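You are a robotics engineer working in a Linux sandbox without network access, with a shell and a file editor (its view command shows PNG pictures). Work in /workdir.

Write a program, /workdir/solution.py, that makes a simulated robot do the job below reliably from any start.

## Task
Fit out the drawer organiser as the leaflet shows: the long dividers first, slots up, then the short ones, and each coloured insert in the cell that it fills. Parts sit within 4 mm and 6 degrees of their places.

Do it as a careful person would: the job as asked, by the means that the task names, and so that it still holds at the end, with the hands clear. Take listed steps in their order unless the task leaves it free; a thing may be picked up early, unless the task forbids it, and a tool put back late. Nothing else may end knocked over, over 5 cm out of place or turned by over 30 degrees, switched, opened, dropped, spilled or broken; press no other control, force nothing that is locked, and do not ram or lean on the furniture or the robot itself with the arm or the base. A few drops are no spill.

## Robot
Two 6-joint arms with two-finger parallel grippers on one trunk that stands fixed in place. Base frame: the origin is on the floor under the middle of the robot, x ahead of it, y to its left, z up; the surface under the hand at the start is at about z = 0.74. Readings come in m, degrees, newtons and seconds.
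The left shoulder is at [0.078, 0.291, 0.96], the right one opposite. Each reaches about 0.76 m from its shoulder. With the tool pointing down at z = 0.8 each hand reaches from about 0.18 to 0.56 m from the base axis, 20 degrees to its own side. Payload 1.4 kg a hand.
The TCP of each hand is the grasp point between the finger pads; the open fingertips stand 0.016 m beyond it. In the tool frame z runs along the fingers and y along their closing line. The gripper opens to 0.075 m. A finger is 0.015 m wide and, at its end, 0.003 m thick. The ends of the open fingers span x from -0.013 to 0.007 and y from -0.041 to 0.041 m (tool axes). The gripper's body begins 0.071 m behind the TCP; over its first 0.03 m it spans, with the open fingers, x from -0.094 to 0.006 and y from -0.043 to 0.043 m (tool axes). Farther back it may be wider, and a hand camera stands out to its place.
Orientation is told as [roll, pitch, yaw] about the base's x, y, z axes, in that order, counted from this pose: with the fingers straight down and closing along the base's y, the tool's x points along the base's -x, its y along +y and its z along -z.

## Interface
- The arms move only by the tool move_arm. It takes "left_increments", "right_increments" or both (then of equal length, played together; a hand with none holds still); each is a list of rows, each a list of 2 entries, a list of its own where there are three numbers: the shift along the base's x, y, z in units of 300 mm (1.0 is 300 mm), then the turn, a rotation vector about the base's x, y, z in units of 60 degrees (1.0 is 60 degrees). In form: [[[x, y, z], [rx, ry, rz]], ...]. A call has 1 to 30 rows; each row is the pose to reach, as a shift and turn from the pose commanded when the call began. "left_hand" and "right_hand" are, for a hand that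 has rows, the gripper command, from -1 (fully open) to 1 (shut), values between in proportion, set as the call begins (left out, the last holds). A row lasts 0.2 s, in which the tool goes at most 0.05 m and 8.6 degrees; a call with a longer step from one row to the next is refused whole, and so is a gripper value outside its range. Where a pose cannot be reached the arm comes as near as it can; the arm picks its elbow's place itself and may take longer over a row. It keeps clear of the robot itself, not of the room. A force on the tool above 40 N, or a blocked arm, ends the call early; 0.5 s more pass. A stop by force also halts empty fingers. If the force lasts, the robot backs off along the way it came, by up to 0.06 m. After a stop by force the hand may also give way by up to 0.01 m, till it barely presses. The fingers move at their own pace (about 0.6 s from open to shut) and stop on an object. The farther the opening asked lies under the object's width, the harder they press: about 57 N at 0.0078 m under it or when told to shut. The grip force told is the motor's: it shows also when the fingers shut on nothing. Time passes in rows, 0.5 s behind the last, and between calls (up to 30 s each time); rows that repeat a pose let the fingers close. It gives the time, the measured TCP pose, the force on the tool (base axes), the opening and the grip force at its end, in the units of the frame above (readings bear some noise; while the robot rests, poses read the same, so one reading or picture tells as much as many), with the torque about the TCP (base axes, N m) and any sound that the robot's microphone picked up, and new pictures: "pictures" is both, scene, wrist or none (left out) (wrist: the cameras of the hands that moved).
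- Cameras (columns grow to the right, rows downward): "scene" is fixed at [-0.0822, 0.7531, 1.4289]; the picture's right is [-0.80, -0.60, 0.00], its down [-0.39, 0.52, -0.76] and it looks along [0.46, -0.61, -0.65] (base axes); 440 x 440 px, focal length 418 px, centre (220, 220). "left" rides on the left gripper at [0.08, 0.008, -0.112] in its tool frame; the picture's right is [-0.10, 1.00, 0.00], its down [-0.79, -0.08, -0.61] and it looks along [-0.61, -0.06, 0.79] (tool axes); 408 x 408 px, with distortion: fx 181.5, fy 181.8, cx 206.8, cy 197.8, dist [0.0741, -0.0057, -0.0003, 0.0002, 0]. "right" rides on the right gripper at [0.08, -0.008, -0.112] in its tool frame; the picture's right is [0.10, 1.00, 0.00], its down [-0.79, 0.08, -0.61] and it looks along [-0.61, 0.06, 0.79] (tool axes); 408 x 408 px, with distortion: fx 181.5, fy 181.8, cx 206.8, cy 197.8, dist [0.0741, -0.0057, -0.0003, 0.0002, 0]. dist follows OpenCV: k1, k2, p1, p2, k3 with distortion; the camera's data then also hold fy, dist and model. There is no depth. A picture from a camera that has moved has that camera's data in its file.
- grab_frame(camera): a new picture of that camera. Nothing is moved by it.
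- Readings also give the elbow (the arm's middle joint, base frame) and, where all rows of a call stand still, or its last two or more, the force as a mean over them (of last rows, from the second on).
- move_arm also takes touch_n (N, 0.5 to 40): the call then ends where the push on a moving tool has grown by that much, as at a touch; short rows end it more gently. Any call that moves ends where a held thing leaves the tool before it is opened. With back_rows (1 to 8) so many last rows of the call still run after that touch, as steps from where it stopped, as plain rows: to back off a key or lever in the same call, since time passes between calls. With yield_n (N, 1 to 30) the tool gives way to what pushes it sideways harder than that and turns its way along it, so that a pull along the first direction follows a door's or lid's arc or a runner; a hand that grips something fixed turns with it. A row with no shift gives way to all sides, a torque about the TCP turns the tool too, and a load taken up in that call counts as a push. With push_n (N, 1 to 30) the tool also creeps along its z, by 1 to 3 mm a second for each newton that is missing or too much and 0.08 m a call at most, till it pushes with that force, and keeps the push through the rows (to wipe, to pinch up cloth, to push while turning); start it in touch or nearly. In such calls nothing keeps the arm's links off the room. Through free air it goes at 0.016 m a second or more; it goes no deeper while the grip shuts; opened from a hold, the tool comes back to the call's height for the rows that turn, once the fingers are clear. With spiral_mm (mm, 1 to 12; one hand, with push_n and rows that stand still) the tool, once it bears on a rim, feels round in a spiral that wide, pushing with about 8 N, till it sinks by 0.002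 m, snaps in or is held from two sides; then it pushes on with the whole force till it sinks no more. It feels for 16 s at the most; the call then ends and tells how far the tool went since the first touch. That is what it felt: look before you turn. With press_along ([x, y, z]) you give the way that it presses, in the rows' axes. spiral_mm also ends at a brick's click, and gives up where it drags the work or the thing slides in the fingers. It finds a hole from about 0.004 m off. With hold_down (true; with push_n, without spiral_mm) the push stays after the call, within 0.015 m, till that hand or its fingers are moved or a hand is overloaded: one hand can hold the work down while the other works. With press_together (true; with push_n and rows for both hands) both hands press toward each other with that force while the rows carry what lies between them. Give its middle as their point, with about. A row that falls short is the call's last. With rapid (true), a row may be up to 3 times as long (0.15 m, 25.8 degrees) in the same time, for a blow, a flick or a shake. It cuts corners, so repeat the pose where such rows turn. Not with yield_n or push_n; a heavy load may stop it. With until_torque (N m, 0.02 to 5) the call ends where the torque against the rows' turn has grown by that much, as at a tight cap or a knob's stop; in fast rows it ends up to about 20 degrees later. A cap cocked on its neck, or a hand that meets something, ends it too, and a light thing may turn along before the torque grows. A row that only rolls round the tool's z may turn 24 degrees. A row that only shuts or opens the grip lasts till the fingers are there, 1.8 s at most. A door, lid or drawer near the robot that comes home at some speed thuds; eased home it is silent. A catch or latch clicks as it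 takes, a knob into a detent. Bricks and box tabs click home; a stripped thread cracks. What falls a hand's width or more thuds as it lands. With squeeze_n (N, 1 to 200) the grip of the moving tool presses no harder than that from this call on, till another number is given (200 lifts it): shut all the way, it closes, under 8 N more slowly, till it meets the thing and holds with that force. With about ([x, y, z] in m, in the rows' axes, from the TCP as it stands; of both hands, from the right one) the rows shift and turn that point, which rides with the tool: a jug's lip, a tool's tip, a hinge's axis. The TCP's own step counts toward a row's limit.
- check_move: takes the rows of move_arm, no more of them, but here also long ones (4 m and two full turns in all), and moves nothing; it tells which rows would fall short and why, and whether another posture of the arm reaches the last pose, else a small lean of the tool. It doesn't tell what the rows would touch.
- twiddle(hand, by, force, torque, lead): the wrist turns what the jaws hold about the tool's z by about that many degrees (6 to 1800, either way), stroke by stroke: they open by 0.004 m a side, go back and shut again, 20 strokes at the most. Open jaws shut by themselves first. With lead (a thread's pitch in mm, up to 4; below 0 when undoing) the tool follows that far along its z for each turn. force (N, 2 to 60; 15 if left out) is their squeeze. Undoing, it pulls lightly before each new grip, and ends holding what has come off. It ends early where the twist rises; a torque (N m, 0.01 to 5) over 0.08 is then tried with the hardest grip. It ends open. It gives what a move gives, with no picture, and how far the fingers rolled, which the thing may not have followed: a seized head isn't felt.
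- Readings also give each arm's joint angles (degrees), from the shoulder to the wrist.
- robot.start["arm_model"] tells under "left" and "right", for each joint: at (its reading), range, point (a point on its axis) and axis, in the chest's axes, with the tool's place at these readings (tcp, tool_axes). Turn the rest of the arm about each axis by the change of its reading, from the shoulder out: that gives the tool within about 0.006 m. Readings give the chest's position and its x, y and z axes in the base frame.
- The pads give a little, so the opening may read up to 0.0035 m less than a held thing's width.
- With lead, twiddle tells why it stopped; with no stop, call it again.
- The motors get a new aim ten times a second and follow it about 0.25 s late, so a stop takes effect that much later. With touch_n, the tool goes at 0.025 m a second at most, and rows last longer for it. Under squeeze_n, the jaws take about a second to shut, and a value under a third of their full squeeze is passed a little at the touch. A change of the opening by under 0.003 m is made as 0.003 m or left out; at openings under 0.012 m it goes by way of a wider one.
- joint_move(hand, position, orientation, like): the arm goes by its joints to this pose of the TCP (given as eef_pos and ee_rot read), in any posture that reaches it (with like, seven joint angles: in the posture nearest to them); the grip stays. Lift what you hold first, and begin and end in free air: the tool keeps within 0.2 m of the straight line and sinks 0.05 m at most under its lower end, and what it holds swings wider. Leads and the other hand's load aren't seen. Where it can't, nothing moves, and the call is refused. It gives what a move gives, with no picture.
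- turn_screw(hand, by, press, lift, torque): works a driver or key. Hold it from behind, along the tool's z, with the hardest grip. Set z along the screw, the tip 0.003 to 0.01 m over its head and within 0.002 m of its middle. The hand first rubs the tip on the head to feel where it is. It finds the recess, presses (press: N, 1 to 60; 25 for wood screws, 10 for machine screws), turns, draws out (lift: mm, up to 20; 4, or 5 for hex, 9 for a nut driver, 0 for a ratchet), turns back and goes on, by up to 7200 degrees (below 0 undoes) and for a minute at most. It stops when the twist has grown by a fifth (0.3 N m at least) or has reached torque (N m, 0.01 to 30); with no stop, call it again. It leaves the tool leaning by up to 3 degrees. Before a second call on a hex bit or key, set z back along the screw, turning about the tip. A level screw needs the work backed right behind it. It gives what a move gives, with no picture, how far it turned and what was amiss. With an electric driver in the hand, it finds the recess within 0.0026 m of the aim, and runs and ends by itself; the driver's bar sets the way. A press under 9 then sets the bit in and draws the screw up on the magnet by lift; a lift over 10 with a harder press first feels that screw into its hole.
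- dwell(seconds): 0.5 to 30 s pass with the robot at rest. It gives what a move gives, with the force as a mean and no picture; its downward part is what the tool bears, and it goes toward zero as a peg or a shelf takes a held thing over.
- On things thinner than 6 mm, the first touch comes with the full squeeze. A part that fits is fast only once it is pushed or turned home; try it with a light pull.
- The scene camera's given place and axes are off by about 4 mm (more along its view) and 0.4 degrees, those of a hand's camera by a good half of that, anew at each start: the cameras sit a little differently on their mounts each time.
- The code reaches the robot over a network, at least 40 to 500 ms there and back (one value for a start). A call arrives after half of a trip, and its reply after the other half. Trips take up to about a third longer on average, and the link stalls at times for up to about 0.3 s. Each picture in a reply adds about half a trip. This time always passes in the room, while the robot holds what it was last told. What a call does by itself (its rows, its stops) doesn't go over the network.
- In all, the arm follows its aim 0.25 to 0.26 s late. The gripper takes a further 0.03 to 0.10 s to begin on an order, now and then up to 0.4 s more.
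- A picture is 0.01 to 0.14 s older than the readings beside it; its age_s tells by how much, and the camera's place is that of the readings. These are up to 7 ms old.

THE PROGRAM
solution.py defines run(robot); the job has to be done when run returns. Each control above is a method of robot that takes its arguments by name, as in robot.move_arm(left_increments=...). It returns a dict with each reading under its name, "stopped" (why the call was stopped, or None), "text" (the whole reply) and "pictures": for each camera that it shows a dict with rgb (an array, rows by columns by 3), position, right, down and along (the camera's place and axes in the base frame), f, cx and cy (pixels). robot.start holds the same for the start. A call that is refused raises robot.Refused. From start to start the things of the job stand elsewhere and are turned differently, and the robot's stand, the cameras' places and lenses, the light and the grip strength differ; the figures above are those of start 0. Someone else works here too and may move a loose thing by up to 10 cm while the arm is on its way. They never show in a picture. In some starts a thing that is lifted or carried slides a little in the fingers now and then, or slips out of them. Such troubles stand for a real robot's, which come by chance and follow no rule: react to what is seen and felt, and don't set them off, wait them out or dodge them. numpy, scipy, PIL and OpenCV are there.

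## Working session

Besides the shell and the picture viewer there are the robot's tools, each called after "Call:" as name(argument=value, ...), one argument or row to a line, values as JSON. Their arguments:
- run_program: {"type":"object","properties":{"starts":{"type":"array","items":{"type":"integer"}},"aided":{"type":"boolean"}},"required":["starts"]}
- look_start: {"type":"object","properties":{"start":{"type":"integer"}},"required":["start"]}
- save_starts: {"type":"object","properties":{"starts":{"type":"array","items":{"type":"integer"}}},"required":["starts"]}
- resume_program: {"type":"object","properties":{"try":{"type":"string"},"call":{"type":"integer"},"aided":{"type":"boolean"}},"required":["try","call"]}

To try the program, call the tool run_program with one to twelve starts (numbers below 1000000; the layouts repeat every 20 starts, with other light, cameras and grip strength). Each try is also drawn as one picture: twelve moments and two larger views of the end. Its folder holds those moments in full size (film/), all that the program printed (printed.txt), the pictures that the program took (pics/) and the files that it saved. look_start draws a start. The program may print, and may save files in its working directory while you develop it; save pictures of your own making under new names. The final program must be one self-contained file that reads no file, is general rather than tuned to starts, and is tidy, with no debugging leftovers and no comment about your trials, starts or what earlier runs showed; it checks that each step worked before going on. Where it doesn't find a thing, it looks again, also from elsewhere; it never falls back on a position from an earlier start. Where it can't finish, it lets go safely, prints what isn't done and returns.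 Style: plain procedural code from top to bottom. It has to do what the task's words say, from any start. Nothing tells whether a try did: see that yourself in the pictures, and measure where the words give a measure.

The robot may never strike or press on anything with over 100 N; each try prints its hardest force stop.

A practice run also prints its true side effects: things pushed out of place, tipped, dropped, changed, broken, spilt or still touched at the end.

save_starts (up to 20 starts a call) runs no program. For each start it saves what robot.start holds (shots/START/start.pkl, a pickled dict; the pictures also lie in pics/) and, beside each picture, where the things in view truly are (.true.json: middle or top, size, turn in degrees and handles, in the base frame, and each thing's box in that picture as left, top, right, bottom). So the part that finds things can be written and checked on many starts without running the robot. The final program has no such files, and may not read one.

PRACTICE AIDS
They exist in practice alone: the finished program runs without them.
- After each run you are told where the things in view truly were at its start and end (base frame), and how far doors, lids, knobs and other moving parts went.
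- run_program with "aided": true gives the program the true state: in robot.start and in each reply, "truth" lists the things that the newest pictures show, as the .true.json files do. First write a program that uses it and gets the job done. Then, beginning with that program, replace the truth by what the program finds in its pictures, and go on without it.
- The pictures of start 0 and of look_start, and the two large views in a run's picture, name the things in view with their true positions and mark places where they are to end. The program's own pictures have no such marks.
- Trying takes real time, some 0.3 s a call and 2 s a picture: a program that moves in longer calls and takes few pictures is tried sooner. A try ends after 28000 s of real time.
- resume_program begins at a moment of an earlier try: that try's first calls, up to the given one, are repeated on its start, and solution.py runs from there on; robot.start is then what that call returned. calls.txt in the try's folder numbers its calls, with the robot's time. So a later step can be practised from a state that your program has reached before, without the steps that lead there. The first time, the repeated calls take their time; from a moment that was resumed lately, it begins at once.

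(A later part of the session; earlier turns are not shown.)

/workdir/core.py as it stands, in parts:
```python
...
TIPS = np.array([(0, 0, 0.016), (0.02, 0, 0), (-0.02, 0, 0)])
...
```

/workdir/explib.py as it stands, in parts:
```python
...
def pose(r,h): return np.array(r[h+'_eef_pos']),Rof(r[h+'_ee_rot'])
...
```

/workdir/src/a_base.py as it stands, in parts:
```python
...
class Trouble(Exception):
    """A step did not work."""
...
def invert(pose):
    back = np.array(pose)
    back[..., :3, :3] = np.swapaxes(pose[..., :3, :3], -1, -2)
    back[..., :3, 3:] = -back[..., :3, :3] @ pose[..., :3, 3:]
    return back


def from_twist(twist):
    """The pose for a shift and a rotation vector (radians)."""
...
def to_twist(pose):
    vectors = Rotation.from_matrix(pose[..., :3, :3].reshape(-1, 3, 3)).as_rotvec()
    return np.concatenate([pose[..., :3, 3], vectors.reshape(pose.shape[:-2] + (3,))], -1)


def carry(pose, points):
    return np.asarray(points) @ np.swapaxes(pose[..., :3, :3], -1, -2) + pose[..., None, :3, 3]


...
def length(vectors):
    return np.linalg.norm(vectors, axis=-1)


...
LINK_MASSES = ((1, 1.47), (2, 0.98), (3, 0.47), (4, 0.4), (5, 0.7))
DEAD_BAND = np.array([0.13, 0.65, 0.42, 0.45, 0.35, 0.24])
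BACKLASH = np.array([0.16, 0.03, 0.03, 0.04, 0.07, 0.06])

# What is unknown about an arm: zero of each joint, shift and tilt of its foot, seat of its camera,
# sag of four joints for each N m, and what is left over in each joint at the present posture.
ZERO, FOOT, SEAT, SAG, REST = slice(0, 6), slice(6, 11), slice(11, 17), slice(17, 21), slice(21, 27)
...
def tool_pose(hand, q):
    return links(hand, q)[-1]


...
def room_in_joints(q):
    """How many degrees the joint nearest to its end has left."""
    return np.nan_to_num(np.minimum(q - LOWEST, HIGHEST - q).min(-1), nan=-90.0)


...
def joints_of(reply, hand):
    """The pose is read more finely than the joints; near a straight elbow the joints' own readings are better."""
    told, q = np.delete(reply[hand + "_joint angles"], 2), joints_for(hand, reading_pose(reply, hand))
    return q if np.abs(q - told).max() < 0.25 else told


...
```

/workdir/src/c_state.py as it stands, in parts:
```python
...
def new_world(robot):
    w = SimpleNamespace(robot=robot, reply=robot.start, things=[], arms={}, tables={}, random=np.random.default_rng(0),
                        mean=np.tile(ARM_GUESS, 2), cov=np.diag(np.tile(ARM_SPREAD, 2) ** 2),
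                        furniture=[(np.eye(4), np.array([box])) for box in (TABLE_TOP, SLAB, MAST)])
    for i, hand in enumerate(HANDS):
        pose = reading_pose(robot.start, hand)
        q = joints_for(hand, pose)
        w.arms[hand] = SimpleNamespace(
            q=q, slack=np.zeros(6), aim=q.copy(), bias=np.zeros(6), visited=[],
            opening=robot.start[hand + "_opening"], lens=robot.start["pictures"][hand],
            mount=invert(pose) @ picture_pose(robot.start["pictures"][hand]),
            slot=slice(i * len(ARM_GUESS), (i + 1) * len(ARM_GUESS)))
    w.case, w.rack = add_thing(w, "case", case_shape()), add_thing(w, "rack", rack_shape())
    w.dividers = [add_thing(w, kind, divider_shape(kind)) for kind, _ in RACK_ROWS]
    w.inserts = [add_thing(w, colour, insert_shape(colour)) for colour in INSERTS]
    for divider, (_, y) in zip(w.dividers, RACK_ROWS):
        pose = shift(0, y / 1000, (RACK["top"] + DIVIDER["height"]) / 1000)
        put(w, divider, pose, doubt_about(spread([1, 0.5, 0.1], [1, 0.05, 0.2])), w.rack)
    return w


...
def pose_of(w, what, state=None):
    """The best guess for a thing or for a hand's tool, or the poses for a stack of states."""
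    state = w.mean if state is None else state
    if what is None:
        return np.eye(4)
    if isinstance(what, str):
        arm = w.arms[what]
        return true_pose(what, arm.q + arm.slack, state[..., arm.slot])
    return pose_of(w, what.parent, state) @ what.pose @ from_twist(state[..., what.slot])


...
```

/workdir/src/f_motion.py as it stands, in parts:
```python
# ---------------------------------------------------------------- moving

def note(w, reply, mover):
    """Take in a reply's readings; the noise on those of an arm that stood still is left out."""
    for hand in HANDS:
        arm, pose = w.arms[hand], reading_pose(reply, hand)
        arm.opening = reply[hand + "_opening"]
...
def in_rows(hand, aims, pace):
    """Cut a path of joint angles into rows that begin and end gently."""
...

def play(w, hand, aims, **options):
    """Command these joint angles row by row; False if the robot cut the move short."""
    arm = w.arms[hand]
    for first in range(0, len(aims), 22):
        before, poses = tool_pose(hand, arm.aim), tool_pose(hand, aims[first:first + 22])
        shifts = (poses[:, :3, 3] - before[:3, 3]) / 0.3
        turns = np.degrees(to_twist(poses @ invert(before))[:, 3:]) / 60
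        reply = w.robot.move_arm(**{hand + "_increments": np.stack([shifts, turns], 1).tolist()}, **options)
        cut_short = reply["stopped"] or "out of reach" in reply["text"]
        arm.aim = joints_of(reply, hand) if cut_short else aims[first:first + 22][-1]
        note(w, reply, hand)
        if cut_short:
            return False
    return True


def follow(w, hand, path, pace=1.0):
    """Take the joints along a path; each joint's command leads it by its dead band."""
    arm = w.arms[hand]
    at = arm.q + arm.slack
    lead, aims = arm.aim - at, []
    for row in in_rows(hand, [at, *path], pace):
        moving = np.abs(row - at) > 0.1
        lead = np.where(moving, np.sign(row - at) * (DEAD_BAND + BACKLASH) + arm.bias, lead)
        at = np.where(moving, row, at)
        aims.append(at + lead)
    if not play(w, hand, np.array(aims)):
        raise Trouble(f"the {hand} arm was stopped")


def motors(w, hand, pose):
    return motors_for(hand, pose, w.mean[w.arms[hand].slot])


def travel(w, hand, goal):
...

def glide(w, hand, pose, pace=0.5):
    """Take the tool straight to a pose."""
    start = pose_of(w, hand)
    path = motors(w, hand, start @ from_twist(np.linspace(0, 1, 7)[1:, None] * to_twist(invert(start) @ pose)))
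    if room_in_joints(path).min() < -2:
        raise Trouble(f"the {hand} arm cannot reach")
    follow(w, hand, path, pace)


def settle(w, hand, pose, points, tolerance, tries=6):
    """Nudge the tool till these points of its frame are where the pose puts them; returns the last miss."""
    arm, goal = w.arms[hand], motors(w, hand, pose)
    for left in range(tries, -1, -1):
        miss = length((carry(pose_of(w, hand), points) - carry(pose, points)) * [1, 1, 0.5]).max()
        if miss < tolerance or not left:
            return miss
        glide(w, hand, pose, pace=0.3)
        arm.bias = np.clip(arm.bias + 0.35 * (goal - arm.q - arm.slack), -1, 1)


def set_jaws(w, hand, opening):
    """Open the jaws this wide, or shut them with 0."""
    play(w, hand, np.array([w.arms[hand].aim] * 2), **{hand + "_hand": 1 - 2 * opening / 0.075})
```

```bash
cd /workdir && cat src/i_work.py dev_common.py dev_run.py build.py dbg.py t7.py t8.py
```

```text
# ---------------------------------------------------------------- handling the parts

TIPS = np.array([(0, 0, 0.016), (0.02, 0, 0), (-0.02, 0, 0)])
DEPTH = (CASE["top"] - CASE["floor"]) / 1000
NARROW = 0.016


def thickness(part):
    return (INSERT["wall"] if part.name in INSERTS else 2 * DIVIDER["thickness"]) / 1000


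def feet(part):
    """The lower corners of a part."""
    return np.c_[CORNERS * part.shape.bounds[1, :2], [part.shape.bounds[0, 2]] * 4]


def lose(w, part):
    put(w, part, None, np.zeros((6, 6)))
    raise Trouble(f"the {part.name} part is not where it should be")


def check_hold(w, part):
    if not 0.4 * thickness(part) < w.arms[part.parent].opening < thickness(part) + 0.003:
        lose(w, part)


def study(w, view, part):
    """Learn from the things that stand still, then see whether the part is where it should be."""
    for thing in (w.case, w.rack):
        if recognise(w, view, thing, but=part) is False and thing is w.case:
            locate(w, view, thing, UPRIGHT)
    return recognise(w, view, part, suspect=True)


def take(w, hand, part, grip):
    """Shut a hand on a part."""
    set_jaws(w, hand, READY)
    for _ in range(4):
        aim = pose_of(w, part) @ grip
        travel(w, hand, motors(w, hand, aim @ BACK_OFF))
        if not study(w, snap(w, hand), part) and not is_held(part):
            lose(w, part)
        if length(carry(pose_of(w, part) @ grip, TIPS) - carry(aim, TIPS)).max() < 0.005:
            break
    settle(w, hand, pose_of(w, part) @ grip @ shift(z=-0.032), TIPS, 0.003)
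    for _ in range(3):
        settle(w, hand, pose_of(w, part) @ grip, TIPS, 0.0018, tries=3)
        study(w, snap(w, hand), part)
        if length(carry(pose_of(w, part) @ grip, TIPS) - carry(pose_of(w, hand), TIPS)).max() < 0.0035:
            break
    else:
        raise Trouble(f"the {hand} hand does not get to the {part.name} part")
    set_jaws(w, hand, 0)
    if not 0.4 * thickness(part) < w.arms[hand].opening < thickness(part) + 0.003:
        raise Trouble(f"the {hand} hand missed the {part.name} part")


def now_held(w, hand, part, grip):
    """The pads have turned the part flat between them; along them it is where it was seen."""
    slid = to_twist(invert(grip) @ invert(within(w, part, hand))) * [1, 0, 1, 0, 1, 0]
    grip = grip @ from_twist(slid)
    put(w, part, invert(grip), doubt_about(spread([1.5, 0.8, 1.5], [0.7, 1, 0.7]), grip), hand)


def let_go(w, hand, opening=NARROW):
    set_jaws(w, hand, opening)
    w.arms[hand].bias[:] = 0
    glide(w, hand, pose_of(w, hand) @ BACK_OFF)


def pick(w, hand, part, grip):
    take(w, hand, part, grip)
    above = LIFT @ pose_of(w, hand)
    now_held(w, hand, part, grip)
    glide(w, hand, above)
    check_hold(w, part)
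    study(w, snap(w, hand), part)


def inspect(w, part, keep_off=None):
    """The other hand looks at a held part from the side."""
    things = [part] if keep_off is None else [part, w.case]
    for _ in range(3):
        view = go_and_see(w, OTHER[part.parent], things, keep_off)
        check_hold(w, part)
        if view and study(w, view, part):
            if part.name not in INSERTS:
                check_direction(w, view, part)
            return True
    return False


def hand_over(w, part, place, grip):
    giver, taker = part.parent, OTHER[part.parent]
    travel(w, giver, motors(w, giver, place @ invert(within(w, part, giver))))
    inspect(w, part)
    study(w, snap(w, giver), part)
    take(w, taker, part, grip)
    now_held(w, taker, part, grip)
    let_go(w, giver, READY)
    check_hold(w, part)
    study(w, snap(w, giver), part)


def lower(w, part, goal):
    """Set a held part into its seat in the case."""
    hand = part.parent

    def tool(height):
        return shift(z=height) @ pose_of(w, w.case) @ goal @ invert(within(w, part, hand))

    def misses(height):
        return carry(within(w, part, w.case), feet(part)) - carry(shift(z=height) @ goal, feet(part))

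    def push(height, enough):
        for extra in (0, 0.006, 0.014):
            glide(w, hand, tool(height - extra), pace=0.25)
            check_hold(w, part)
            if misses(enough)[:, 2].max() < 0:
                return True
        return False

    travel(w, hand, motors(w, hand, tool(LIFT[2, 3])))
    watched = inspect(w, part, keep_off=motors(w, hand, tool(0)))
    for attempt in range(5):
        for _ in range(4):
            study(w, snap(w, hand), part)
            if np.abs(misses(DEPTH + 0.004) * [1, 1, 0.5]).max() < 0.0012:
                break
            settle(w, hand, tool(DEPTH + 0.004), carry(within(w, part, hand), feet(part)), 0.0011)
            if watched:
                study(w, snap(w, OTHER[hand]), part)
        if push(DEPTH - 0.012, DEPTH - 0.007) and push(0.002 if part.name in INSERTS else -0.002, 0.008 if part.name in INSERTS else 0.003):
            break
        glide(w, hand, tool(DEPTH + 0.012))
        loosen(w, w.case, 0.1 * leeway(w, w.case))
        loosen(w, part, 0.2 * leeway(w, part))
        watched = inspect(w, part, keep_off=motors(w, hand, tool(0)))
    else:
        raise Trouble(f"the {part.name} part does not go in")
    put(w, part, goal, doubt_about(spread([1, 0.7, 1.5], [0.7, 0.5, 0.4] if part.name not in INSERTS else 1.5)), w.case)
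    loosen(w, w.case, 0.1 * leeway(w, w.case))
    let_go(w, hand)
    return any([study(w, snap(w, eye), part) for eye in ((hand, OTHER[hand]) if watched else (hand,))])


def is_seated(w, part, goals):
    if not is_found(part) or part.parent is not w.case:
        return False
    corners = carry(within(w, part, w.case), np.vstack([feet(part), -feet(part)]))
    return any(np.abs(corners - carry(goal, np.vstack([feet(part), -feet(part)]))).max() < 0.0035 for goal in goals)


def bring(w, part, goal):
    """Take a part from where it is to this pose in the case."""
    to_go = costs_to_go(w, part, pose_of(w, w.case) @ goal)
    if not is_held(part):
        cost, hand, grip = plan_pick(w, part, to_go)
        if not np.isfinite(cost):
            raise Trouble(f"no way to take the {part.name} part")
        pick(w, hand, part, grip)
    for _ in range(4):
        direct = place_costs(w, part.parent, part, invert(within(w, part, part.parent))[None], pose_of(w, w.case) @ goal)[0]
        handover = plan_handover(w, part, to_go, direct)
        if handover:
            hand_over(w, part, *handover)
        elif np.isfinite(direct):
            return lower(w, part, goal)
        else:
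            break
    raise Trouble(f"no way to bring the {part.name} part to its place")


def choose(w, open_seats):
    """The part and the pose for the first of these seats, so that the others can be filled easily too."""
    seats = [seat for seat in open_seats if seat.kind == open_seats[0].kind]
    parts = [part for part in w.dividers + w.inserts if part.name == seats[0].kind and not any(part is seat.part for seat in w.seats)]
    to_go = [[costs_to_go(w, parts[0], pose_of(w, w.case) @ goal) for goal in seat.goals] for seat in seats]
    costs = np.minimum([[[plan_pick(w, part, way)[0] for way in ways] for part in parts] for ways in to_go], 100)
    first = linear_sum_assignment(costs.min(2))[1][0]
    return parts[first], seats[0].goals[costs[0, first].argmin()]


def run(robot):
    w = new_world(robot)
    w.seats = [SimpleNamespace(kind=kind, goals=[seat(kind, place)], part=None)
               for kind, places in (("long", LONG_PLACES), ("short", SHORT_PLACES)) for place in places]
    w.seats += [SimpleNamespace(kind=colour, goals=[seat(colour), seat(colour) @ turn("z", 180)], part=None) for colour in INSERTS]
    survey(w)
    for i, job in enumerate(w.seats):
        part, goal = choose(w, w.seats[i:])
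        bring(w, part, goal)
        print(job.kind, is_seated(w, part, job.goals))
        job.part = part
    for hand in HANDS:
        travel(w, hand, HOME)


# ---- dev only
import pickle, builtins, time, traceback, os
LOG=open('log.txt','w')
DEV=SimpleNamespace(calls=0,pics=0,t0=time.time(),w=None,truth={},views=[],time=0)
def say(*a): builtins.print('%3d'%DEV.calls,*a,file=LOG,flush=True)
np.set_printoptions(precision=2,suppress=True,linewidth=200)
def tpose(t,z=None): return shift(*t['centre'][:2],z or t['centre'][2])@turn('z',t['yaw'])
def fmt(t): return '[%s | %s]'%(' '.join('%.1f'%(v*1e3) for v in t[:3]),' '.join('%.2f'%v for v in np.degrees(t[3:])))
def nm(t): return t if isinstance(t,str) or t is None else t.name+(str([d is t for d in DEV.w.dividers].index(True)) if t.name in('long','short') else '')
class Spy:
    def __init__(s,r): s.r=r;s.start=r.start;s.take(r.start)
    def take(s,rep):
        DEV.time=rep.get('time_s',DEV.time)
        T={}
        for t in rep.get('truth') or []: T.setdefault(t['name'],[]).append(t)
        DEV.truth.update(T);DEV.new=T
    def __getattr__(s,k):
        def f(**a):
            DEV.calls+=1;rep=getattr(s.r,k)(**a);s.take(rep)
            if k!='grab_frame': DEV.reply=rep
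            extra=[l for l in rep['text'].split('\n') if not l.split(':')[0].startswith(('left_','right_','time_s','chest','left joints allow','right joints allow'))]
            if k!='grab_frame' and (rep['stopped'] or len(' '.join(extra))>0) and ' '.join(extra)[:25] not in DEV.__dict__.setdefault('boring',set()):
                say('  TEXT',rep['stopped'],' '.join(extra)[:300])
            return rep
        return f
def wrap(name,before=None,after=None):
    f=globals()[name]
    def g(*a,**k):
        if before: before(*a,**k)
        r=f(*a,**k)
        if after: after(r,*a,**k)
        return r
    globals()[name]=g
_nw=new_world
def new_world(robot):
    DEV.w=_nw(Spy(robot));return DEV.w
def freeze(w):
    import copy
    lens={h:w.arms[h].lens for h in HANDS};memo={id(w.robot):None,id(w.reply):None}
    if hasattr(w,'tables'): memo[id(w.tables)]={}
    for t in w.things: memo[id(t.shape)]=None
    for h in HANDS: memo[id(lens[h])]=None
    return copy.deepcopy(w,memo)
def _snap(view,w,hand):
    DEV.pics+=1;say('snap',DEV.pics,hand,'t=%.0f'%DEV.time,'cam',view.camera[:3,3].round(3)*100)
    os.makedirs('views',exist_ok=True)
    pickle.dump(dict(w=freeze(w),hand=hand,pic=view.lens,truth=DEV.new),open('views/%03d.pkl'%DEV.pics,'wb'))
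wrap('snap',after=_snap)
_learn=learn
def learn(w,hand,thing,match):
    p0=sight(w,hand,thing)[0];_learn(w,hand,thing,match)
    say('    learn',nm(thing),'q%.2f n%.0f s%.0f'%(match.quality,match.edges.weights.sum(),match.surprise),fmt(to_twist(invert(p0)@sight(w,hand,thing)[0])))
wrap('recognise',after=lambda r,w,v,t,*a,**k: r is False and say('    NOT SEEN',nm(t)))
wrap('locate',after=lambda r,w,v,t,*a,**k: say('    locate',nm(t),bool(r)))
wrap('check_direction',after=lambda r,w,v,t: say('    votes',nm(t),'%.1f'%t.votes,'%.0f'%heading(pose_of(w,t))))
def report(w):
    names={'case':'bamboo case','rack':'divider board','long':'long divider','short':'short divider',**{c:c+' insert' for c in INSERTS}}
    for t in w.things:
        if not is_found(t): say('MISSING',nm(t));continue
        P=pose_of(w,t);tr=min(DEV.truth.get(names[t.name],[]),key=lambda x:length(P[:3,3]-x['centre']),default=None)
        if tr: say('  true',nm(t),(P[:3,3]-tr['centre'])*1e3,'yaw %.1f'%((heading(P)-tr['yaw']+90)%360-90),'lean %.1f/%s'%(lean(P),tr['tilt']))
    say('leaflet',DEV.truth.get('leaflet'),DEV.truth.get('bin board'))
    for h in HANDS: say(h,w.mean[w.arms[h].slot][:21]*np.r_[[1]*6,[1e3]*3,1,1,[1e3]*3,[57.3]*3,[1]*4])
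    say('real time %.0f cpu %.0f'%(time.time()-DEV.t0,time.process_time()))
def gdesc(g):
    x=-g[:3,0];return '%d,%d,%d/%s%d'%(g[0,3]*1e3,g[1,3]*1e3,g[2,3]*1e3,'%d:'%np.degrees(np.arctan2(x[1],x[0])),-np.degrees(np.arcsin(x[2])))
wrap('take',before=lambda w,h,p,g:say('TAKE',h,nm(p),gdesc(g)),after=lambda r,w,h,p,g:say('  shut',w.arms[h].opening))
wrap('hand_over',before=lambda w,p,pl,g:say('HANDOVER',nm(p),pl[:3,3],'hd %.0f lean %.0f'%(heading(pl),lean(pl))))
wrap('lower',before=lambda w,p,g:say('LOWER',nm(p),p.parent,gdesc(invert(within(w,p,p.parent))),g[:2,3]*1e3) or setattr(DEV,'low',(p,g)),after=lambda r,w,p,g:say('LOWERED',r,fmt(to_twist(invert(g)@within(w,p,w.case)))) or setattr(DEV,'low',None))
wrap('settle',after=lambda r,w,h,*a,**k:say('  settled',h,'%.1f'%(r*1e3),'bias',w.arms[h].bias))
def _gl(r,w,h,pose,pace=.5):
    if getattr(DEV,'low',None) and is_held(DEV.low[0]) and pace==.25:
        p,g=DEV.low;m=(carry(invert(g)@within(w,p,w.case),feet(p))-feet(p))*1e3
        say('  push feet',m[0].round(1),m[2].round(1),'F',DEV.reply[h+'_ft_force'],'lead',w.arms[h].aim-w.arms[h].q)
wrap('glide',after=_gl)
_run=run
def run(robot):
    try: _run(robot)
    except Exception: say(traceback.format_exc(limit=-5))
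    report(DEV.w);pickle.dump(freeze(DEV.w),open('world.pkl','wb'))
import glob,sys
src=''.join(open(f).read() for f in sorted(glob.glob('src/*.py')))
open('core.py','w').write(src)
if len(sys.argv)>1 and sys.argv[1]=='final': open('solution.py','w').write(src.rstrip()+'\n')
elif len(sys.argv)>1: open('solution.py','w').write(src+''.join(open(f).read() for f in sys.argv[1:]))
import core,pickle,cv2,numpy as np,glob,sys,time
from core import *
from mont import mont
np.set_printoptions(precision=3,suppress=True,linewidth=180)
SH={'case':case_shape(),'rack':rack_shape(),'long':divider_shape('long'),'short':divider_shape('short'),**{c:insert_shape(c) for c in INSERTS}}
LENS=pickle.load(open('/workdir/shots/0/start.pkl','rb'))['pictures']
def thaw(w):
    for t in w.things: t.shape=SH[t.name]
    for h in HANDS: w.arms[h].lens=LENS[h]
    return w
def rundir(r): return glob.glob(f'/workdir/runs/{r}*')[0]
def load(run,n):
    d=pickle.load(open(rundir(run)+'/views/%03d.pkl'%n,'rb'));w=thaw(d['w']);w.arms[d['hand']].lens=d['pic'];w.truth=d['truth']
    return w,make_view(w,d['hand'],d['pic'])
def overlay(w,view,things=None,sc=2,mask=False,gamma=.8):
    im=cv2.resize((255*(view.lens['rgb'][...,::-1]/255.)**gamma).astype(np.uint8),None,fx=sc,fy=sc,interpolation=cv2.INTER_CUBIC)
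    for t in w.things if things is None else things:
        if not is_found(t): continue
        p=sight(w,view.hand,t)[0];e=visible_edges(w,view,[t],p)
        for x,y in (project(view.lens,carry(p,e.points))+.5)*sc-.5: cv2.circle(im,(int(round(x)),int(round(y))),1 if sc>2 else 0,(255,255,0),-1)
    if mask:
        f=cv2.resize(view.free,None,fx=sc,fy=sc);im[cv2.Canny((f>.5).astype(np.uint8)*255,50,100)>0]=(255,0,255)
    return im[:int(280*sc)]
def labels(v,sc=2):
    c=v.colours;lab=c['red'][...,None]*[0,0,255]+c['green'][...,None]*[0,200,0]+c['blue'][...,None]*[255,0,0]+c['yellow'][...,None]*[0,255,255]+c['wood'][...,None]*[160,200,230]
    return cv2.resize(np.clip(lab*v.free[...,None],0,255).astype(np.uint8)[:280],None,fx=sc,fy=sc)
def fmt(t): return '[%s | %s]'%(' '.join('%.1f'%(v*1e3) for v in t[:3]),' '.join('%.2f'%v for v in np.degrees(t[3:])))
if __name__=='__main__':
    run,sc=sys.argv[1],float(sys.argv[2]);ims=[]
    for a in sys.argv[3:]:
        w,v=load(run,int(a.rstrip('lr')));im=labels(v,sc) if a[-1]=='l' else overlay(w,v,[] if a[-1]=='r' else None,sc=sc);cv2.putText(im,a+' '+v.hand,(4,16),0,.6,(255,0,255),2);ims.append(im)
    mont(ims,'v/a.png',min(len(ims),int(1700/408/sc)),1)
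from dbg import *
from ik import layouts
L=layouts()
def world(s,l=None):
    st=pickle.load(open(f'shots/{s%20}/start.pkl','rb'));w=new_world(SimpleNamespace(start=st));l=l or L[s];Z=np.zeros((6,6))
    tp=lambda t,z=None:shift(*t[0][:2],z or t[0][2])@turn('z',t[1])
    put(w,w.case,tp(l['bamboo case'][0],.74),Z);put(w,w.rack,tp(l['divider board'][0],.74)@turn('z',90),Z)
    for d,f in zip(w.dividers,(0,180,0,0,180)): d.pose=d.pose@turn('z',f)
    for t in w.inserts:
        if t.name+' insert' in l: put(w,t,tp(l[t.name+' insert'][0]),Z)
    corners = carry(pose_of(w, w.case), np.c_[CORNERS * CASE["outer"], [0] * 4] / 1000)
    w.furniture.append((shift(corners[:, 0].max(), corners[:, 1].mean(), TABLE) @ turn("y", 33), np.array([LEAFLET])))
    for h in HANDS: w.arms[h].q=HOME+0.;w.arms[h].opening=READY
    return w
def gdesc(g):
    x=-g[:3,0];return '%d,%d/%s%d'%(g[0,3]*1e3,g[1,3]*1e3,'%d:'%np.degrees(np.arctan2(x[1],x[0])),-np.degrees(np.arcsin(x[2])))
if __name__=='__main__':
  for s in map(int,sys.argv[1:]) if sys.argv[1:] else range(20):
    w=world(s);t0=time.time();jobs=[('long',p) for p in LONG_PLACES]+[('short',p) for p in SHORT_PLACES]+[(c,None) for c in INSERTS]
    P={t.name:t for t in w.things};G={k:grips_on(P[k]) for k,_ in jobs};c0=w.case.pose;out=[]
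    for d in (0,.02,.04,.06,.08,.1,.12):
        w.case.pose=shift(-d)@c0
        cs=[min(place_costs(w,h,P[k],G[k],w.case.pose@seat(k,p)).min() for h in HANDS) for k,p in jobs]
        out.append('%.1f'%max(cs))
        if d==0: first=np.round(cs,1)
    print(s,first,out,'%.1fs'%(time.time()-t0),[len(g) for g in G.values()] if s==0 else '')
from t7 import *
import itertools
Z=np.zeros((6,6))
def sim(w,part,goal,to_go):
    c,h,g=plan_pick(w,part,to_go)
    if not np.isfinite(c): return 'NO PICK (pickable %s)'%[int(np.isfinite(pick_costs(w,hh,part,w.tables[part.name].grips)).sum()) for hh in HANDS]
    out='%.1f %s %s'%(c,h[0],gdesc(g));put(w,part,invert(g),Z,h)
    for k in range(4):
        d=place_costs(w,h,part,g[None],goal)[0];r=plan_handover(w,part,to_go,d)
        if r is None:
            if not np.isfinite(d): out+=' STUCK'
            break
        h=OTHER[h];g=r[1];put(w,part,invert(g),Z,h);out+=' >%s %s'%(h[0],gdesc(g))
    return out
def whole(w):
    P={t.name:t for t in w.things};jobs=[('long',p) for p in LONG_PLACES]+[('short',p) for p in SHORT_PLACES]+[(c,None) for c in INSERTS];c0=w.case.pose;out=[]
    for d in (0,.02,.04,.06,.08,.1):
        w.case.pose=shift(-d)@c0
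        if max(min(place_costs(w,h,P[k],handover_table(w,P[k]).grips,w.case.pose@seat(k,p)).min() for h in HANDS) for k,p in jobs)<1.7:break
    for kind,places in(('long',LONG_PLACES),('short',SHORT_PLACES)):
        parts=[t for t in w.dividers if t.name==kind];tg=[costs_to_go(w,parts[0],w.case.pose@seat(kind,p)) for p in places]
        C=np.array([[plan_pick(w,t,g)[0] for t in parts] for g in tg]);perm=min(itertools.permutations(range(len(parts))),key=lambda p:C[range(len(p)),p].sum())
        for p,j,g in zip(places,perm,tg):
            out.append(kind[0].upper()+':'+sim(w,parts[j],w.case.pose@seat(kind,p),g));put(w,parts[j],seat(kind,p),Z,w.case)
    for t in w.inserts:
        if not is_found(t):continue
        goals=[w.case.pose@seat(t.name)@turn('z',a) for a in(0,180)];tg=[costs_to_go(w,t,g) for g in goals];j=np.argmin([plan_pick(w,t,g)[0] for g in tg])
        out.append(t.name+':'+sim(w,t,goals[j],tg[j]));put(w,t,seat(t.name),Z,w.case)
    return d,out
if __name__=='__main__':
  for s in map(int,sys.argv[1:]) if sys.argv[1:] else range(20):
    w=world(s);t0=time.time();d,out=whole(w);print(s,'pull',d,'%.0fs'%(time.time()-t0),' | '.join(out),flush=True)
```

```bash
cd /workdir && grep -v -e learn -e snap runs/011_start3/log.txt | cut -c1-220 | head -230; ls runs/011_start3 | head -20
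```

```text
  6     locate rack True
  6     locate case True
  9     locate red True
  9     locate blue True
  9     locate yellow True
  9     locate green False
 11     locate green False
 13     locate green False
 15     locate green True
 18     votes long0 17.2 6
 18     votes long1 10.2 -174
 18     votes short2 2.3 6
 18     votes short3 -0.3 6
 18     votes short4 4.8 -174
 21     votes long0 58.9 6
 21     votes long1 39.9 -174
 21     votes short2 8.4 6
 21     votes short3 0.0 6
 21     votes short4 3.8 -174
 21     NOT SEEN yellow
 23     votes long0 95.8 7
 23     votes long1 76.2 -173
 23     votes short2 13.1 7
 23     votes short3 -0.1 7
 23     votes short4 3.8 -173
 26     votes case 94.7 -92
 28     votes case 177.2 -92
 31     votes case 278.9 -92
 33     votes case 367.3 -92
 35     votes case 423.2 -92
 36 TAKE left long0 0,0,14/0:-14
 40   settled left 2.7 bias [ 0.1   0.09 -0.01 -0.15 -0.04  0.04]
 42   settled left 0.8 bias [ 0.05  0.06 -0.05 -0.3   0.    0.12]
 44   shut 0.0052
 46 LOWER long0 left 0,0,14/0:-14 [  0. -56.]
 49     votes long0 137.7 -92
 52   settled left 0.9 bias [-0.04 -0.03 -0.04 -0.18 -0.02  0.01]
 55   push feet [ 0.8 -0.7 39. ] [ 0.8 -0.5 39. ] F [-0.5, 0.1, 2.6] lead [-0.31  0.63  0.56 -0.79 -0.38 -0.46]
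 56   push feet [-0.3 -1.1  0. ] [-0.3 -0.1 -1.2] F [-1.3, 0.0, 4.7] lead [-0.29  0.55  0.88 -1.36 -0.34 -0.56]
 60 LOWERED True [-0.7 -0.2 -0.2 | 0.04 0.15 0.03]
 60 TAKE left long1 -75,0,14/180:0
 64   settled left 1.6 bias [ 0.05 -0.1   0.31 -0.2   0.09  0.08]
 65   settled left 1.2 bias [ 0.07  0.    0.33 -0.29  0.16  0.05]
 67   shut 0.0052
 69 LOWER long1 left -74,0,16/-179:0 [ 0. 19.]
 72     votes long1 109.8 -92
 79   settled left 2.3 bias [ 0.   -0.45  0.01 -0.48 -0.47 -0.  ]
 87   settled left 2.5 bias [ 0.15 -0.61 -0.01 -0.48 -0.4   0.15]
 93   settled left 0.7 bias [ 0.03 -0.47 -0.1  -0.33 -0.33  0.06]
 96   push feet [ 0.7  1.9 49.7] [ 0.6  3.9 51.4] F [0.2, 1.1, 6.0] lead [ 0.23  1.36  1.2  -2.15  0.1  -0.01]
 97   push feet [ 0.9  2.  49.5] [ 0.8  4.1 51.7] F [4.6, -2.0, 9.7] lead [ 0.26  1.95  1.57 -3.    0.15 -0.5 ]
 98   push feet [ 1.1  2.1 48.7] [ 1.   4.2 50.8] F [4.4, -2.8, 13.0] lead [ 0.24  2.64  2.11 -4.14  0.1  -0.49]
101     votes long1 149.1 -92
108   settled left 1.9 bias [-0.12 -0.22 -0.17 -0.43 -0.42  0.31]
111   push feet [ 0.2  0.4 40.8] [ 0.2  0.5 41.2] F [0.3, -0.6, 1.6] lead [-0.29  0.65  0.58 -1.27  0.1   0.5 ]
112   push feet [ 1.  -0.3 -0.2] [ 1.1 -0.7  0.9] F [1.1, 0.4, 4.4] lead [ 0.05  0.78  0.12 -0.86  0.14  0.41]
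116 LOWERED True [-0.6 -0.2 0.0 | 0.09 0.05 0.01]
116 TAKE left short3 -15,0,14/0:-14
120   settled left 0.9 bias [-0.09 -0.06  0.12 -0.17 -0.11 -0.12]
121   settled left 1.3 bias [-0.09 -0.02  0.12 -0.25 -0.24 -0.18]
123   shut 0.005
125 LOWER short3 left -14,0,14/0:-14 [-100.    0.]
128     votes short3 19.7 -2
133   settled left 1.1 bias [-0.12 -0.04 -0.25  0.01 -0.13 -0.1 ]
136   push feet [ 0.6  0.5 39.2] [ 0.6  0.7 38. ] F [-0.4, 0.5, 1.2] lead [ 0.16  0.3   0.88 -1.16  0.24  0.19]
137   push feet [0.4 0.5 0.5] [0.4 0.5 0.1] F [1.3, -1.3, 3.1] lead [ 0.15  0.75  0.56 -1.07  0.2   0.19]
141 LOWERED True [-1.2 -0.7 1.4 | 0.42 0.46 0.80]
141 TAKE left short2 -15,0,14/0:-14
145   settled left 2.4 bias [-0.11 -0.08  0.11 -0.03  0.03 -0.02]
146   settled left 1.0 bias [-0.11 -0.03  0.08 -0.09 -0.02 -0.04]
148   shut 0.005
150 LOWER short2 left -15,0,13/0:-13 [-29.   0.]
153     votes short2 32.9 -2
160   settled left 2.1 bias [ 0.09 -0.23  0.28 -0.27  0.07  0.05]
166   settled left 0.4 bias [ 0.13 -0.26 -0.21  0.09  0.09  0.02]
169   push feet [-0.1 -0.4 41. ] [-0.1  0.1 41.2] F [0.0, -0.7, 2.2] lead [-0.14  0.69  0.42 -0.82 -0.34 -0.27]
170   push feet [-0.8 -0.8  2.1] [-0.9 -0.6  0.5] F [0.3, -0.4, 3.2] lead [-0.27  0.28  1.3  -1.83 -0.29 -0.38]
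174 LOWERED True [-0.6 0.4 0.3 | 0.11 -0.10 -0.02]
174 TAKE left short4 60,0,14/180:-48
180   settled left 2.8 bias [-0.13 -0.11 -0.05  0.19 -0.01 -0.08]
182   settled left 0.5 bias [-0.33  0.1   0.04 -0.38 -0.29 -0.11]
183     NOT SEEN short4
184   shut 0.005
186 HANDOVER short4 [0.42 0.02 0.94] hd 87 lean 19
189     votes short4 24.6 87
190 TAKE right short4 -30,0,14/0:-32
195   settled right 2.0 bias [ 0.09  0.01 -0.09 -0.28  0.01  0.13]
196   settled right 1.5 bias [ 0.11  0.02 -0.12 -0.38  0.05  0.16]
198   shut 0.005
201 LOWER short4 right -30,-2,16/2:-30 [56.  0.]
204     votes short4 50.2 -0
207   settled right 0.7 bias [ 0.15 -0.03 -0.24 -0.22  0.3   0.09]
211   settled right 0.9 bias [ 0.2  -0.23 -0.26 -0.14  0.39  0.09]
214   push feet [ 2.   3.  47.4] [ 2.   3.7 50.3] F [-0.3, 0.8, 9.0] lead [ 0.1   1.63  0.99 -1.91  0.44 -0.19]
215   push feet [ 2.4  2.7 46.9] [ 2.3  3.7 50.6] F [-1.5, 0.2, 12.5] lead [-0.27  2.44  1.36 -2.92 -0.41 -0.08]
216   push feet [ 2.7  2.3 46.4] [ 2.6  3.9 50.5] F [-4.3, -1.8, 16.8] lead [-0.24  3.56  1.81 -4.33 -0.36  0.68]
219     votes short4 69.3 -2
222   settled right 1.1 bias [ 0.2  -0.44 -0.03 -0.12  0.42  0.2 ]
230   settled right 1.0 bias [-0.   -0.29 -0.08 -0.33  0.34  0.28]
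233   push feet [ 1.8  1.9 49.1] [ 1.8  1.7 51.2] F [-0.8, 0.2, 10.7] lead [ 0.26  1.89  1.15 -2.41 -0.01  0.4 ]
234   push feet [ 2.8  2.7 47.5] [ 2.7  3.1 50.8] F [-3.0, -0.6, 12.1] lead [ 0.15  2.51  1.46 -3.02 -0.11  0.51]
235   push feet [ 3.   2.8 46.4] [ 2.9  3.5 51.4] F [-3.7, -1.2, 17.9] lead [ 0.02  3.63  1.8  -4.28 -0.56  0.55]
238     votes short4 89.7 -2
245   settled right 2.6 bias [ 0.02 -0.3  -0.29 -0.34  0.33  0.09]
253   settled right 1.4 bias [ 0.01 -0.43 -0.03 -0.41  0.34  0.1 ]
256   push feet [ 1.7  3.1 47.7] [ 1.7  3.9 50.3] F [-0.2, 0.3, 10.1] lead [ 0.03  1.48  1.25 -2.28 -0.14 -0.12]
257   push feet [ 2.4  2.1 47.4] [ 2.3  3.8 50.8] F [-2.6, 0.1, 12.4] lead [-0.3   2.41  1.46 -3.11 -0.18  0.19]
258   push feet [ 3.   2.4 46.3] [ 2.9  3.5 50.9] F [-4.6, -2.5, 17.1] lead [-0.32  3.52  1.78 -4.3  -0.38  0.56]
261     votes short4 107.9 -2
267   settled right 0.9 bias [ 0.01 -0.29 -0.2  -0.38  0.15 -0.01]
270   push feet [ 2.7  2.4 47.2] [ 2.7  2.1 50.4] F [-2.0, 0.4, 9.0] lead [-0.19  1.68  0.83 -1.85 -0.42 -0.26]
271   push feet [ 3.   2.2 46.7] [ 3.   2.  50.3] F [-2.6, 0.0, 11.7] lead [-0.19  2.5   1.2  -2.94 -0.39 -0.22]
272   push feet [ 3.3  2.4 45.4] [ 3.2  2.8 50.2] F [-9.0, -3.0, 17.1] lead [-0.33  3.57  1.55 -4.13 -0.7  -0.1 ]
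275     votes short4 130.9 -2
279   settled right 0.6 bias [ 0.05 -0.11 -0.28 -0.36  0.27  0.04]
282   push feet [ 2.1 -0.1 43.9] [ 2.   0.5 48.4] F [-3.1, -0.5, 6.3] lead [ 0.06  1.73  0.05 -1.01 -0.07  0.59]
283   push feet [ 0.9  0.1 39.5] [ 0.8  1.1 42.9] F [-5.2, -2.3, 6.4] lead [-0.41  1.86  0.26 -1.76 -0.86  0.47]
284   push feet [-0.7  0.5 26.8] [-0.7  1.1 30.6] F [-11.8, -3.5, 26.1] lead [-0.69  5.42  1.36 -6.49 -1.19  0.21]
285   push feet [-0.4  0.5 25.5] [-0.5  1.4 30.5] F [-13.3, -5.0, 28.7] lead [-0.93  6.22  1.48 -7.46 -1.62  0.27]
286   push feet [-1.  -1.2 21.2] [-1.2  1.2 26.6] F [-19.0, -7.7, 31.7] lead [-1.06  7.04  1.38 -8.29 -2.05  0.73]
287 Traceback (most recent call last):
  File "solution.py", line 836, in follow
    if not play(w, hand, np.array(aims)):
           ~~~~^^^^^^^^^^^^^^^^^^^^^^^^^
  File "solution.py", line 817, in play
    reply = w.robot.move_arm(**{hand + "_increments": np.stack([shifts, turns], 1).tolist()}, **options)
  File "solution.py", line 1421, in f
    DEV.calls+=1;rep=getattr(s.r,k)(**a);s.take(rep)
                     ~~~~~~~~~~~~~~^^^^^
           ~~~~~~~~~~~~^^
Refused: row 1 steps farther than a row can; nothing moved

287   true case [  3.71   0.7  -30.67] yaw 0.3 lean 0.1/0
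287   true rack [  3.     0.73 -12.03] yaw 89.6 lean 0.1/0
287   true long0 [ 2.62  1.04 -1.75] yaw 0.3 lean 0.2/0
287   true long1 [ 2.56  0.58 -1.69] yaw 0.3 lean 0.2/0
287   true short2 [ 2.97  0.07 -1.24] yaw 0.3 lean 0.3/0
287   true short3 [ 1.37 -1.01 -0.03] yaw 1.1 lean 0.7/0
287   true short4 [  2.36   0.23 -10.89] yaw -0.0 lean 1.9/8
287   true red [ 2.23  0.67 -3.12] yaw 181.2 lean 1.2/0
287   true blue [ 3.37 -1.14 -2.91] yaw 182.0 lean 1.1/0
287   true yellow [ 2.7  -4.67 -2.98] yaw 92.0 lean 1.8/0
287   true green [ 1.71  5.61 -1.91] yaw 177.6 lean 13.1/12
287 leaflet [{'name': 'leaflet', 'centre': [0.715, -0.03, 0.873], 'size': [0.42, 0.193, 0.265], 'yaw': -86.0, 'tilt': 0, 'foot_top_z': [0.74, 1.005]}] [{'name': 'bin board', 'centre': [0.444, -0.374, 0.744], 'size': [0.2
287 left [-0.15  0.78  0.13 -0.28 -0.48  2.38  2.35  1.73 -1.07  0.31 -1.31  0.59 -0.28 -2.71  0.08  0.01 -0.02  0.03  0.01  0.46  0.85]
287 right [-0.07  0.36 -0.18 -1.52 -0.94  0.01 -2.46 -1.81 -1.94  0.19 -1.19 -0.65 -0.67  1.82 -0.16 -0.12 -0.48  0.05  0.09  0.41  0.46]
287 real time 392 cpu 53
calls.txt
film
film.png
log.txt
pics
printed.txt
solution.py
views
world.pkl
```

View /workdir/start0/pics/000_scene.png

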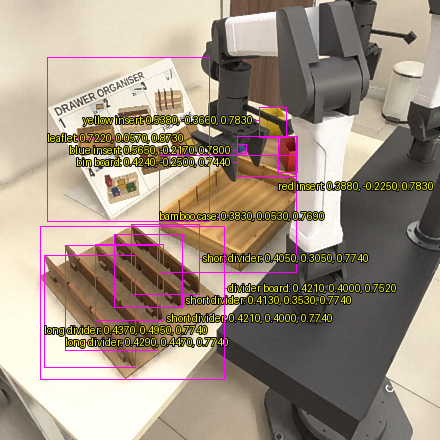

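```bash
cd /workdir && cp -r src src_ctx2 && python3 - <<'EOF'
import re
p='src/c_state.py';s=open(p).read()
s=s.replace("q=q, slack=np.zeros(6), aim=q.copy(), bias=np.zeros(6), visited=[],","q=q, slack=np.zeros(6), aim=q.copy(), leads=LEADS.copy(), visited=[],")
open(p,'w').write(s)
p='src/a_base.py';s=open(p).read()
s=s.replace("""DEAD_BAND = np.array([0.13, 0.65, 0.42, 0.45, 0.35, 0.24])
BACKLASH = np.array([0.16, 0.03, 0.03, 0.04, 0.07, 0.06])
""","""DEAD_BAND = np.array([0.13, 0.65, 0.42, 0.45, 0.35, 0.24])
BACKLASH = np.array([0.16, 0.03, 0.03, 0.04, 0.07, 0.06])
LEADS = np.outer((-1, 1), DEAD_BAND + BACKLASH)
STILL = 0.08
""")
open(p,'w').write(s)
p='src/f_motion.py';s=open(p).read()
a=s.index('def play');b=s.index('def motors(');c=s.index('def glide')
s=s[:a]+'''def play(w, hand, aims, **options):
    """Command these joint angles row by row; False if the robot cut the move short."""
    arm = w.arms[hand]
    aims = np.vstack([np.linspace(arm.aim, aims[0], 2 + int(np.abs(aims[0] - arm.aim).max() / 2.5))[1:-1], aims])
    for first in range(0, len(aims), 22):
        before, poses = tool_pose(hand, arm.aim), tool_pose(hand, aims[first:first + 22])
        shifts = (poses[:, :3, 3] - before[:3, 3]) / 0.3
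        turns = np.degrees(to_twist(poses @ invert(before))[:, 3:]) / 60
        reply = w.robot.move_arm(**{hand + "_increments": np.stack([shifts, turns], 1).tolist()}, **options)
        cut_short = reply["stopped"] or "out of reach" in reply["text"]
        arm.aim = joints_of(reply, hand) if cut_short else aims[first:first + 22][-1]
        note(w, reply, hand)
        if cut_short:
            return False
    return True


def follow(w, hand, path, pace=1.0):
    """Take the joints along a path; each joint's command leads it by as much as friction holds it back."""
    arm = w.arms[hand]
    at = arm.q + arm.slack
    rows = in_rows(hand, [at, *path], pace)
    away = np.abs(rows - at) > STILL
    way = np.sign(rows - at)[away.argmax(0), range(6)] * away.any(0)
    idle, aims = np.clip(arm.aim - at, *arm.leads), []
    for row in [at] * 2 * (pace < 1) + list(rows):
        way = np.where(np.abs(row - at) > STILL, np.sign(row - at), way)
        at = np.where(np.sign(row - at) == way, row, at)
        aims.append(at + np.select([way < 0, way > 0], arm.leads, idle))
    if not play(w, hand, np.array(aims)):
        raise Trouble(f"the {hand} arm was stopped")


'''+s[b:c]+'''def glide(w, hand, pose, pace=0.5):
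    """Take the tool straight to a pose."""
    start = pose_of(w, hand)
    path = motors(w, hand, start @ from_twist(np.linspace(0, 1, 7)[1:, None] * to_twist(invert(start) @ pose)))
    if room_in_joints(path).min() < -2:
        raise Trouble(f"the {hand} arm cannot reach")
    follow(w, hand, path, pace)


def nudge(w, hand, pose, pace=0.1):
    """Glide through free air, and learn from the miss how far each joint's command has to lead."""
    arm, goal = w.arms[hand], motors(w, hand, pose)
    step = goal - arm.q - arm.slack
    glide(w, hand, pose, pace)
    arm.leads += 0.5 * (goal - arm.q - arm.slack) * [step < -STILL, step > STILL]
    arm.leads = np.sort(np.clip(arm.leads, LEADS - 1, LEADS + 1), 0)


def settle(w, hand, pose, tolerance, tries):
    """Nudge the tool till its fingertips are where this pose puts them."""
    for _ in range(tries):
        if tip_miss(pose_of(w, hand), pose) < tolerance:
            break
        nudge(w, hand, pose, pace=0.25)


def tip_miss(pose, goal):
    return length(carry(pose, TIPS) - carry(goal, TIPS)).max()


def set_jaws(w, hand, opening):
    """Open the jaws this wide, or shut them with 0."""
    play(w, hand, np.array([w.arms[hand].aim] * 2), **{hand + "_hand": 1 - 2 * opening / 0.075})


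def relax(w, hand):
    """The arm stays where it is, but no longer pushes."""
    arm = w.arms[hand]
    play(w, hand, np.array([arm.q + arm.slack + LEADS.mean(0)] * 2))


'''
s=s.replace("# ---------------------------------------------------------------- moving\n\n","# ---------------------------------------------------------------- moving\n\nTIPS = np.array([(0, 0, 0.016), (0.02, 0, 0), (-0.02, 0, 0)])\n\n\n")
s=s.replace("arm.q + arm.slack + LEADS.mean(0)","arm.q + arm.slack")
open(p,'w').write(s)
EOF
python3 build.py && python3 t7.py 2 6 10 17 0 1 3
```

```text
2 [0.2 0.3 0.  0.2 inf 0.2 0.2 0.5 1. ] ['inf', 'inf', 'inf', '0.6', '0.5', '0.4', '0.3'] 1.8s 
6 [0.1 0.3 inf 0.7 0.1 1.6 0.6 0.3 0.2] ['inf', '2.8', '1.4', '1.2', '1.1', '0.9', '0.8'] 1.7s 
10 [0.1 0.2 0.  0.2 inf 0.2 0.2 0.4 0.9] ['inf', 'inf', '0.6', '0.5', '0.4', '0.3', '0.3'] 1.7s 
17 [0.3 inf 0.3 0.3 0.6 0.8 0.3 0.6 0.7] ['inf', '3.4', '0.6', '0.6', '0.4', '0.3', '0.3'] 1.6s 
0 [0.  0.  0.  0.  0.1 0.2 0.1 0.2 0.1] ['0.2', '0.2', '0.2', '0.2', '0.2', '0.2', '0.2'] 2.1s [189, 186, 108, 96, 116, 104]
1 [0.  0.1 0.1 0.1 0.1 0.6 0.2 0.2 0.1] ['0.6', '0.5', '0.4', '0.3', '0.2', '0.2', '0.2'] 2.0s 
3 [0.  0.1 0.1 0.1 0.1 0.2 0.2 0.3 0.1] ['0.3', '0.3', '0.2', '0.2', '0.2', '0.2', '0.2'] 2.2s 
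```

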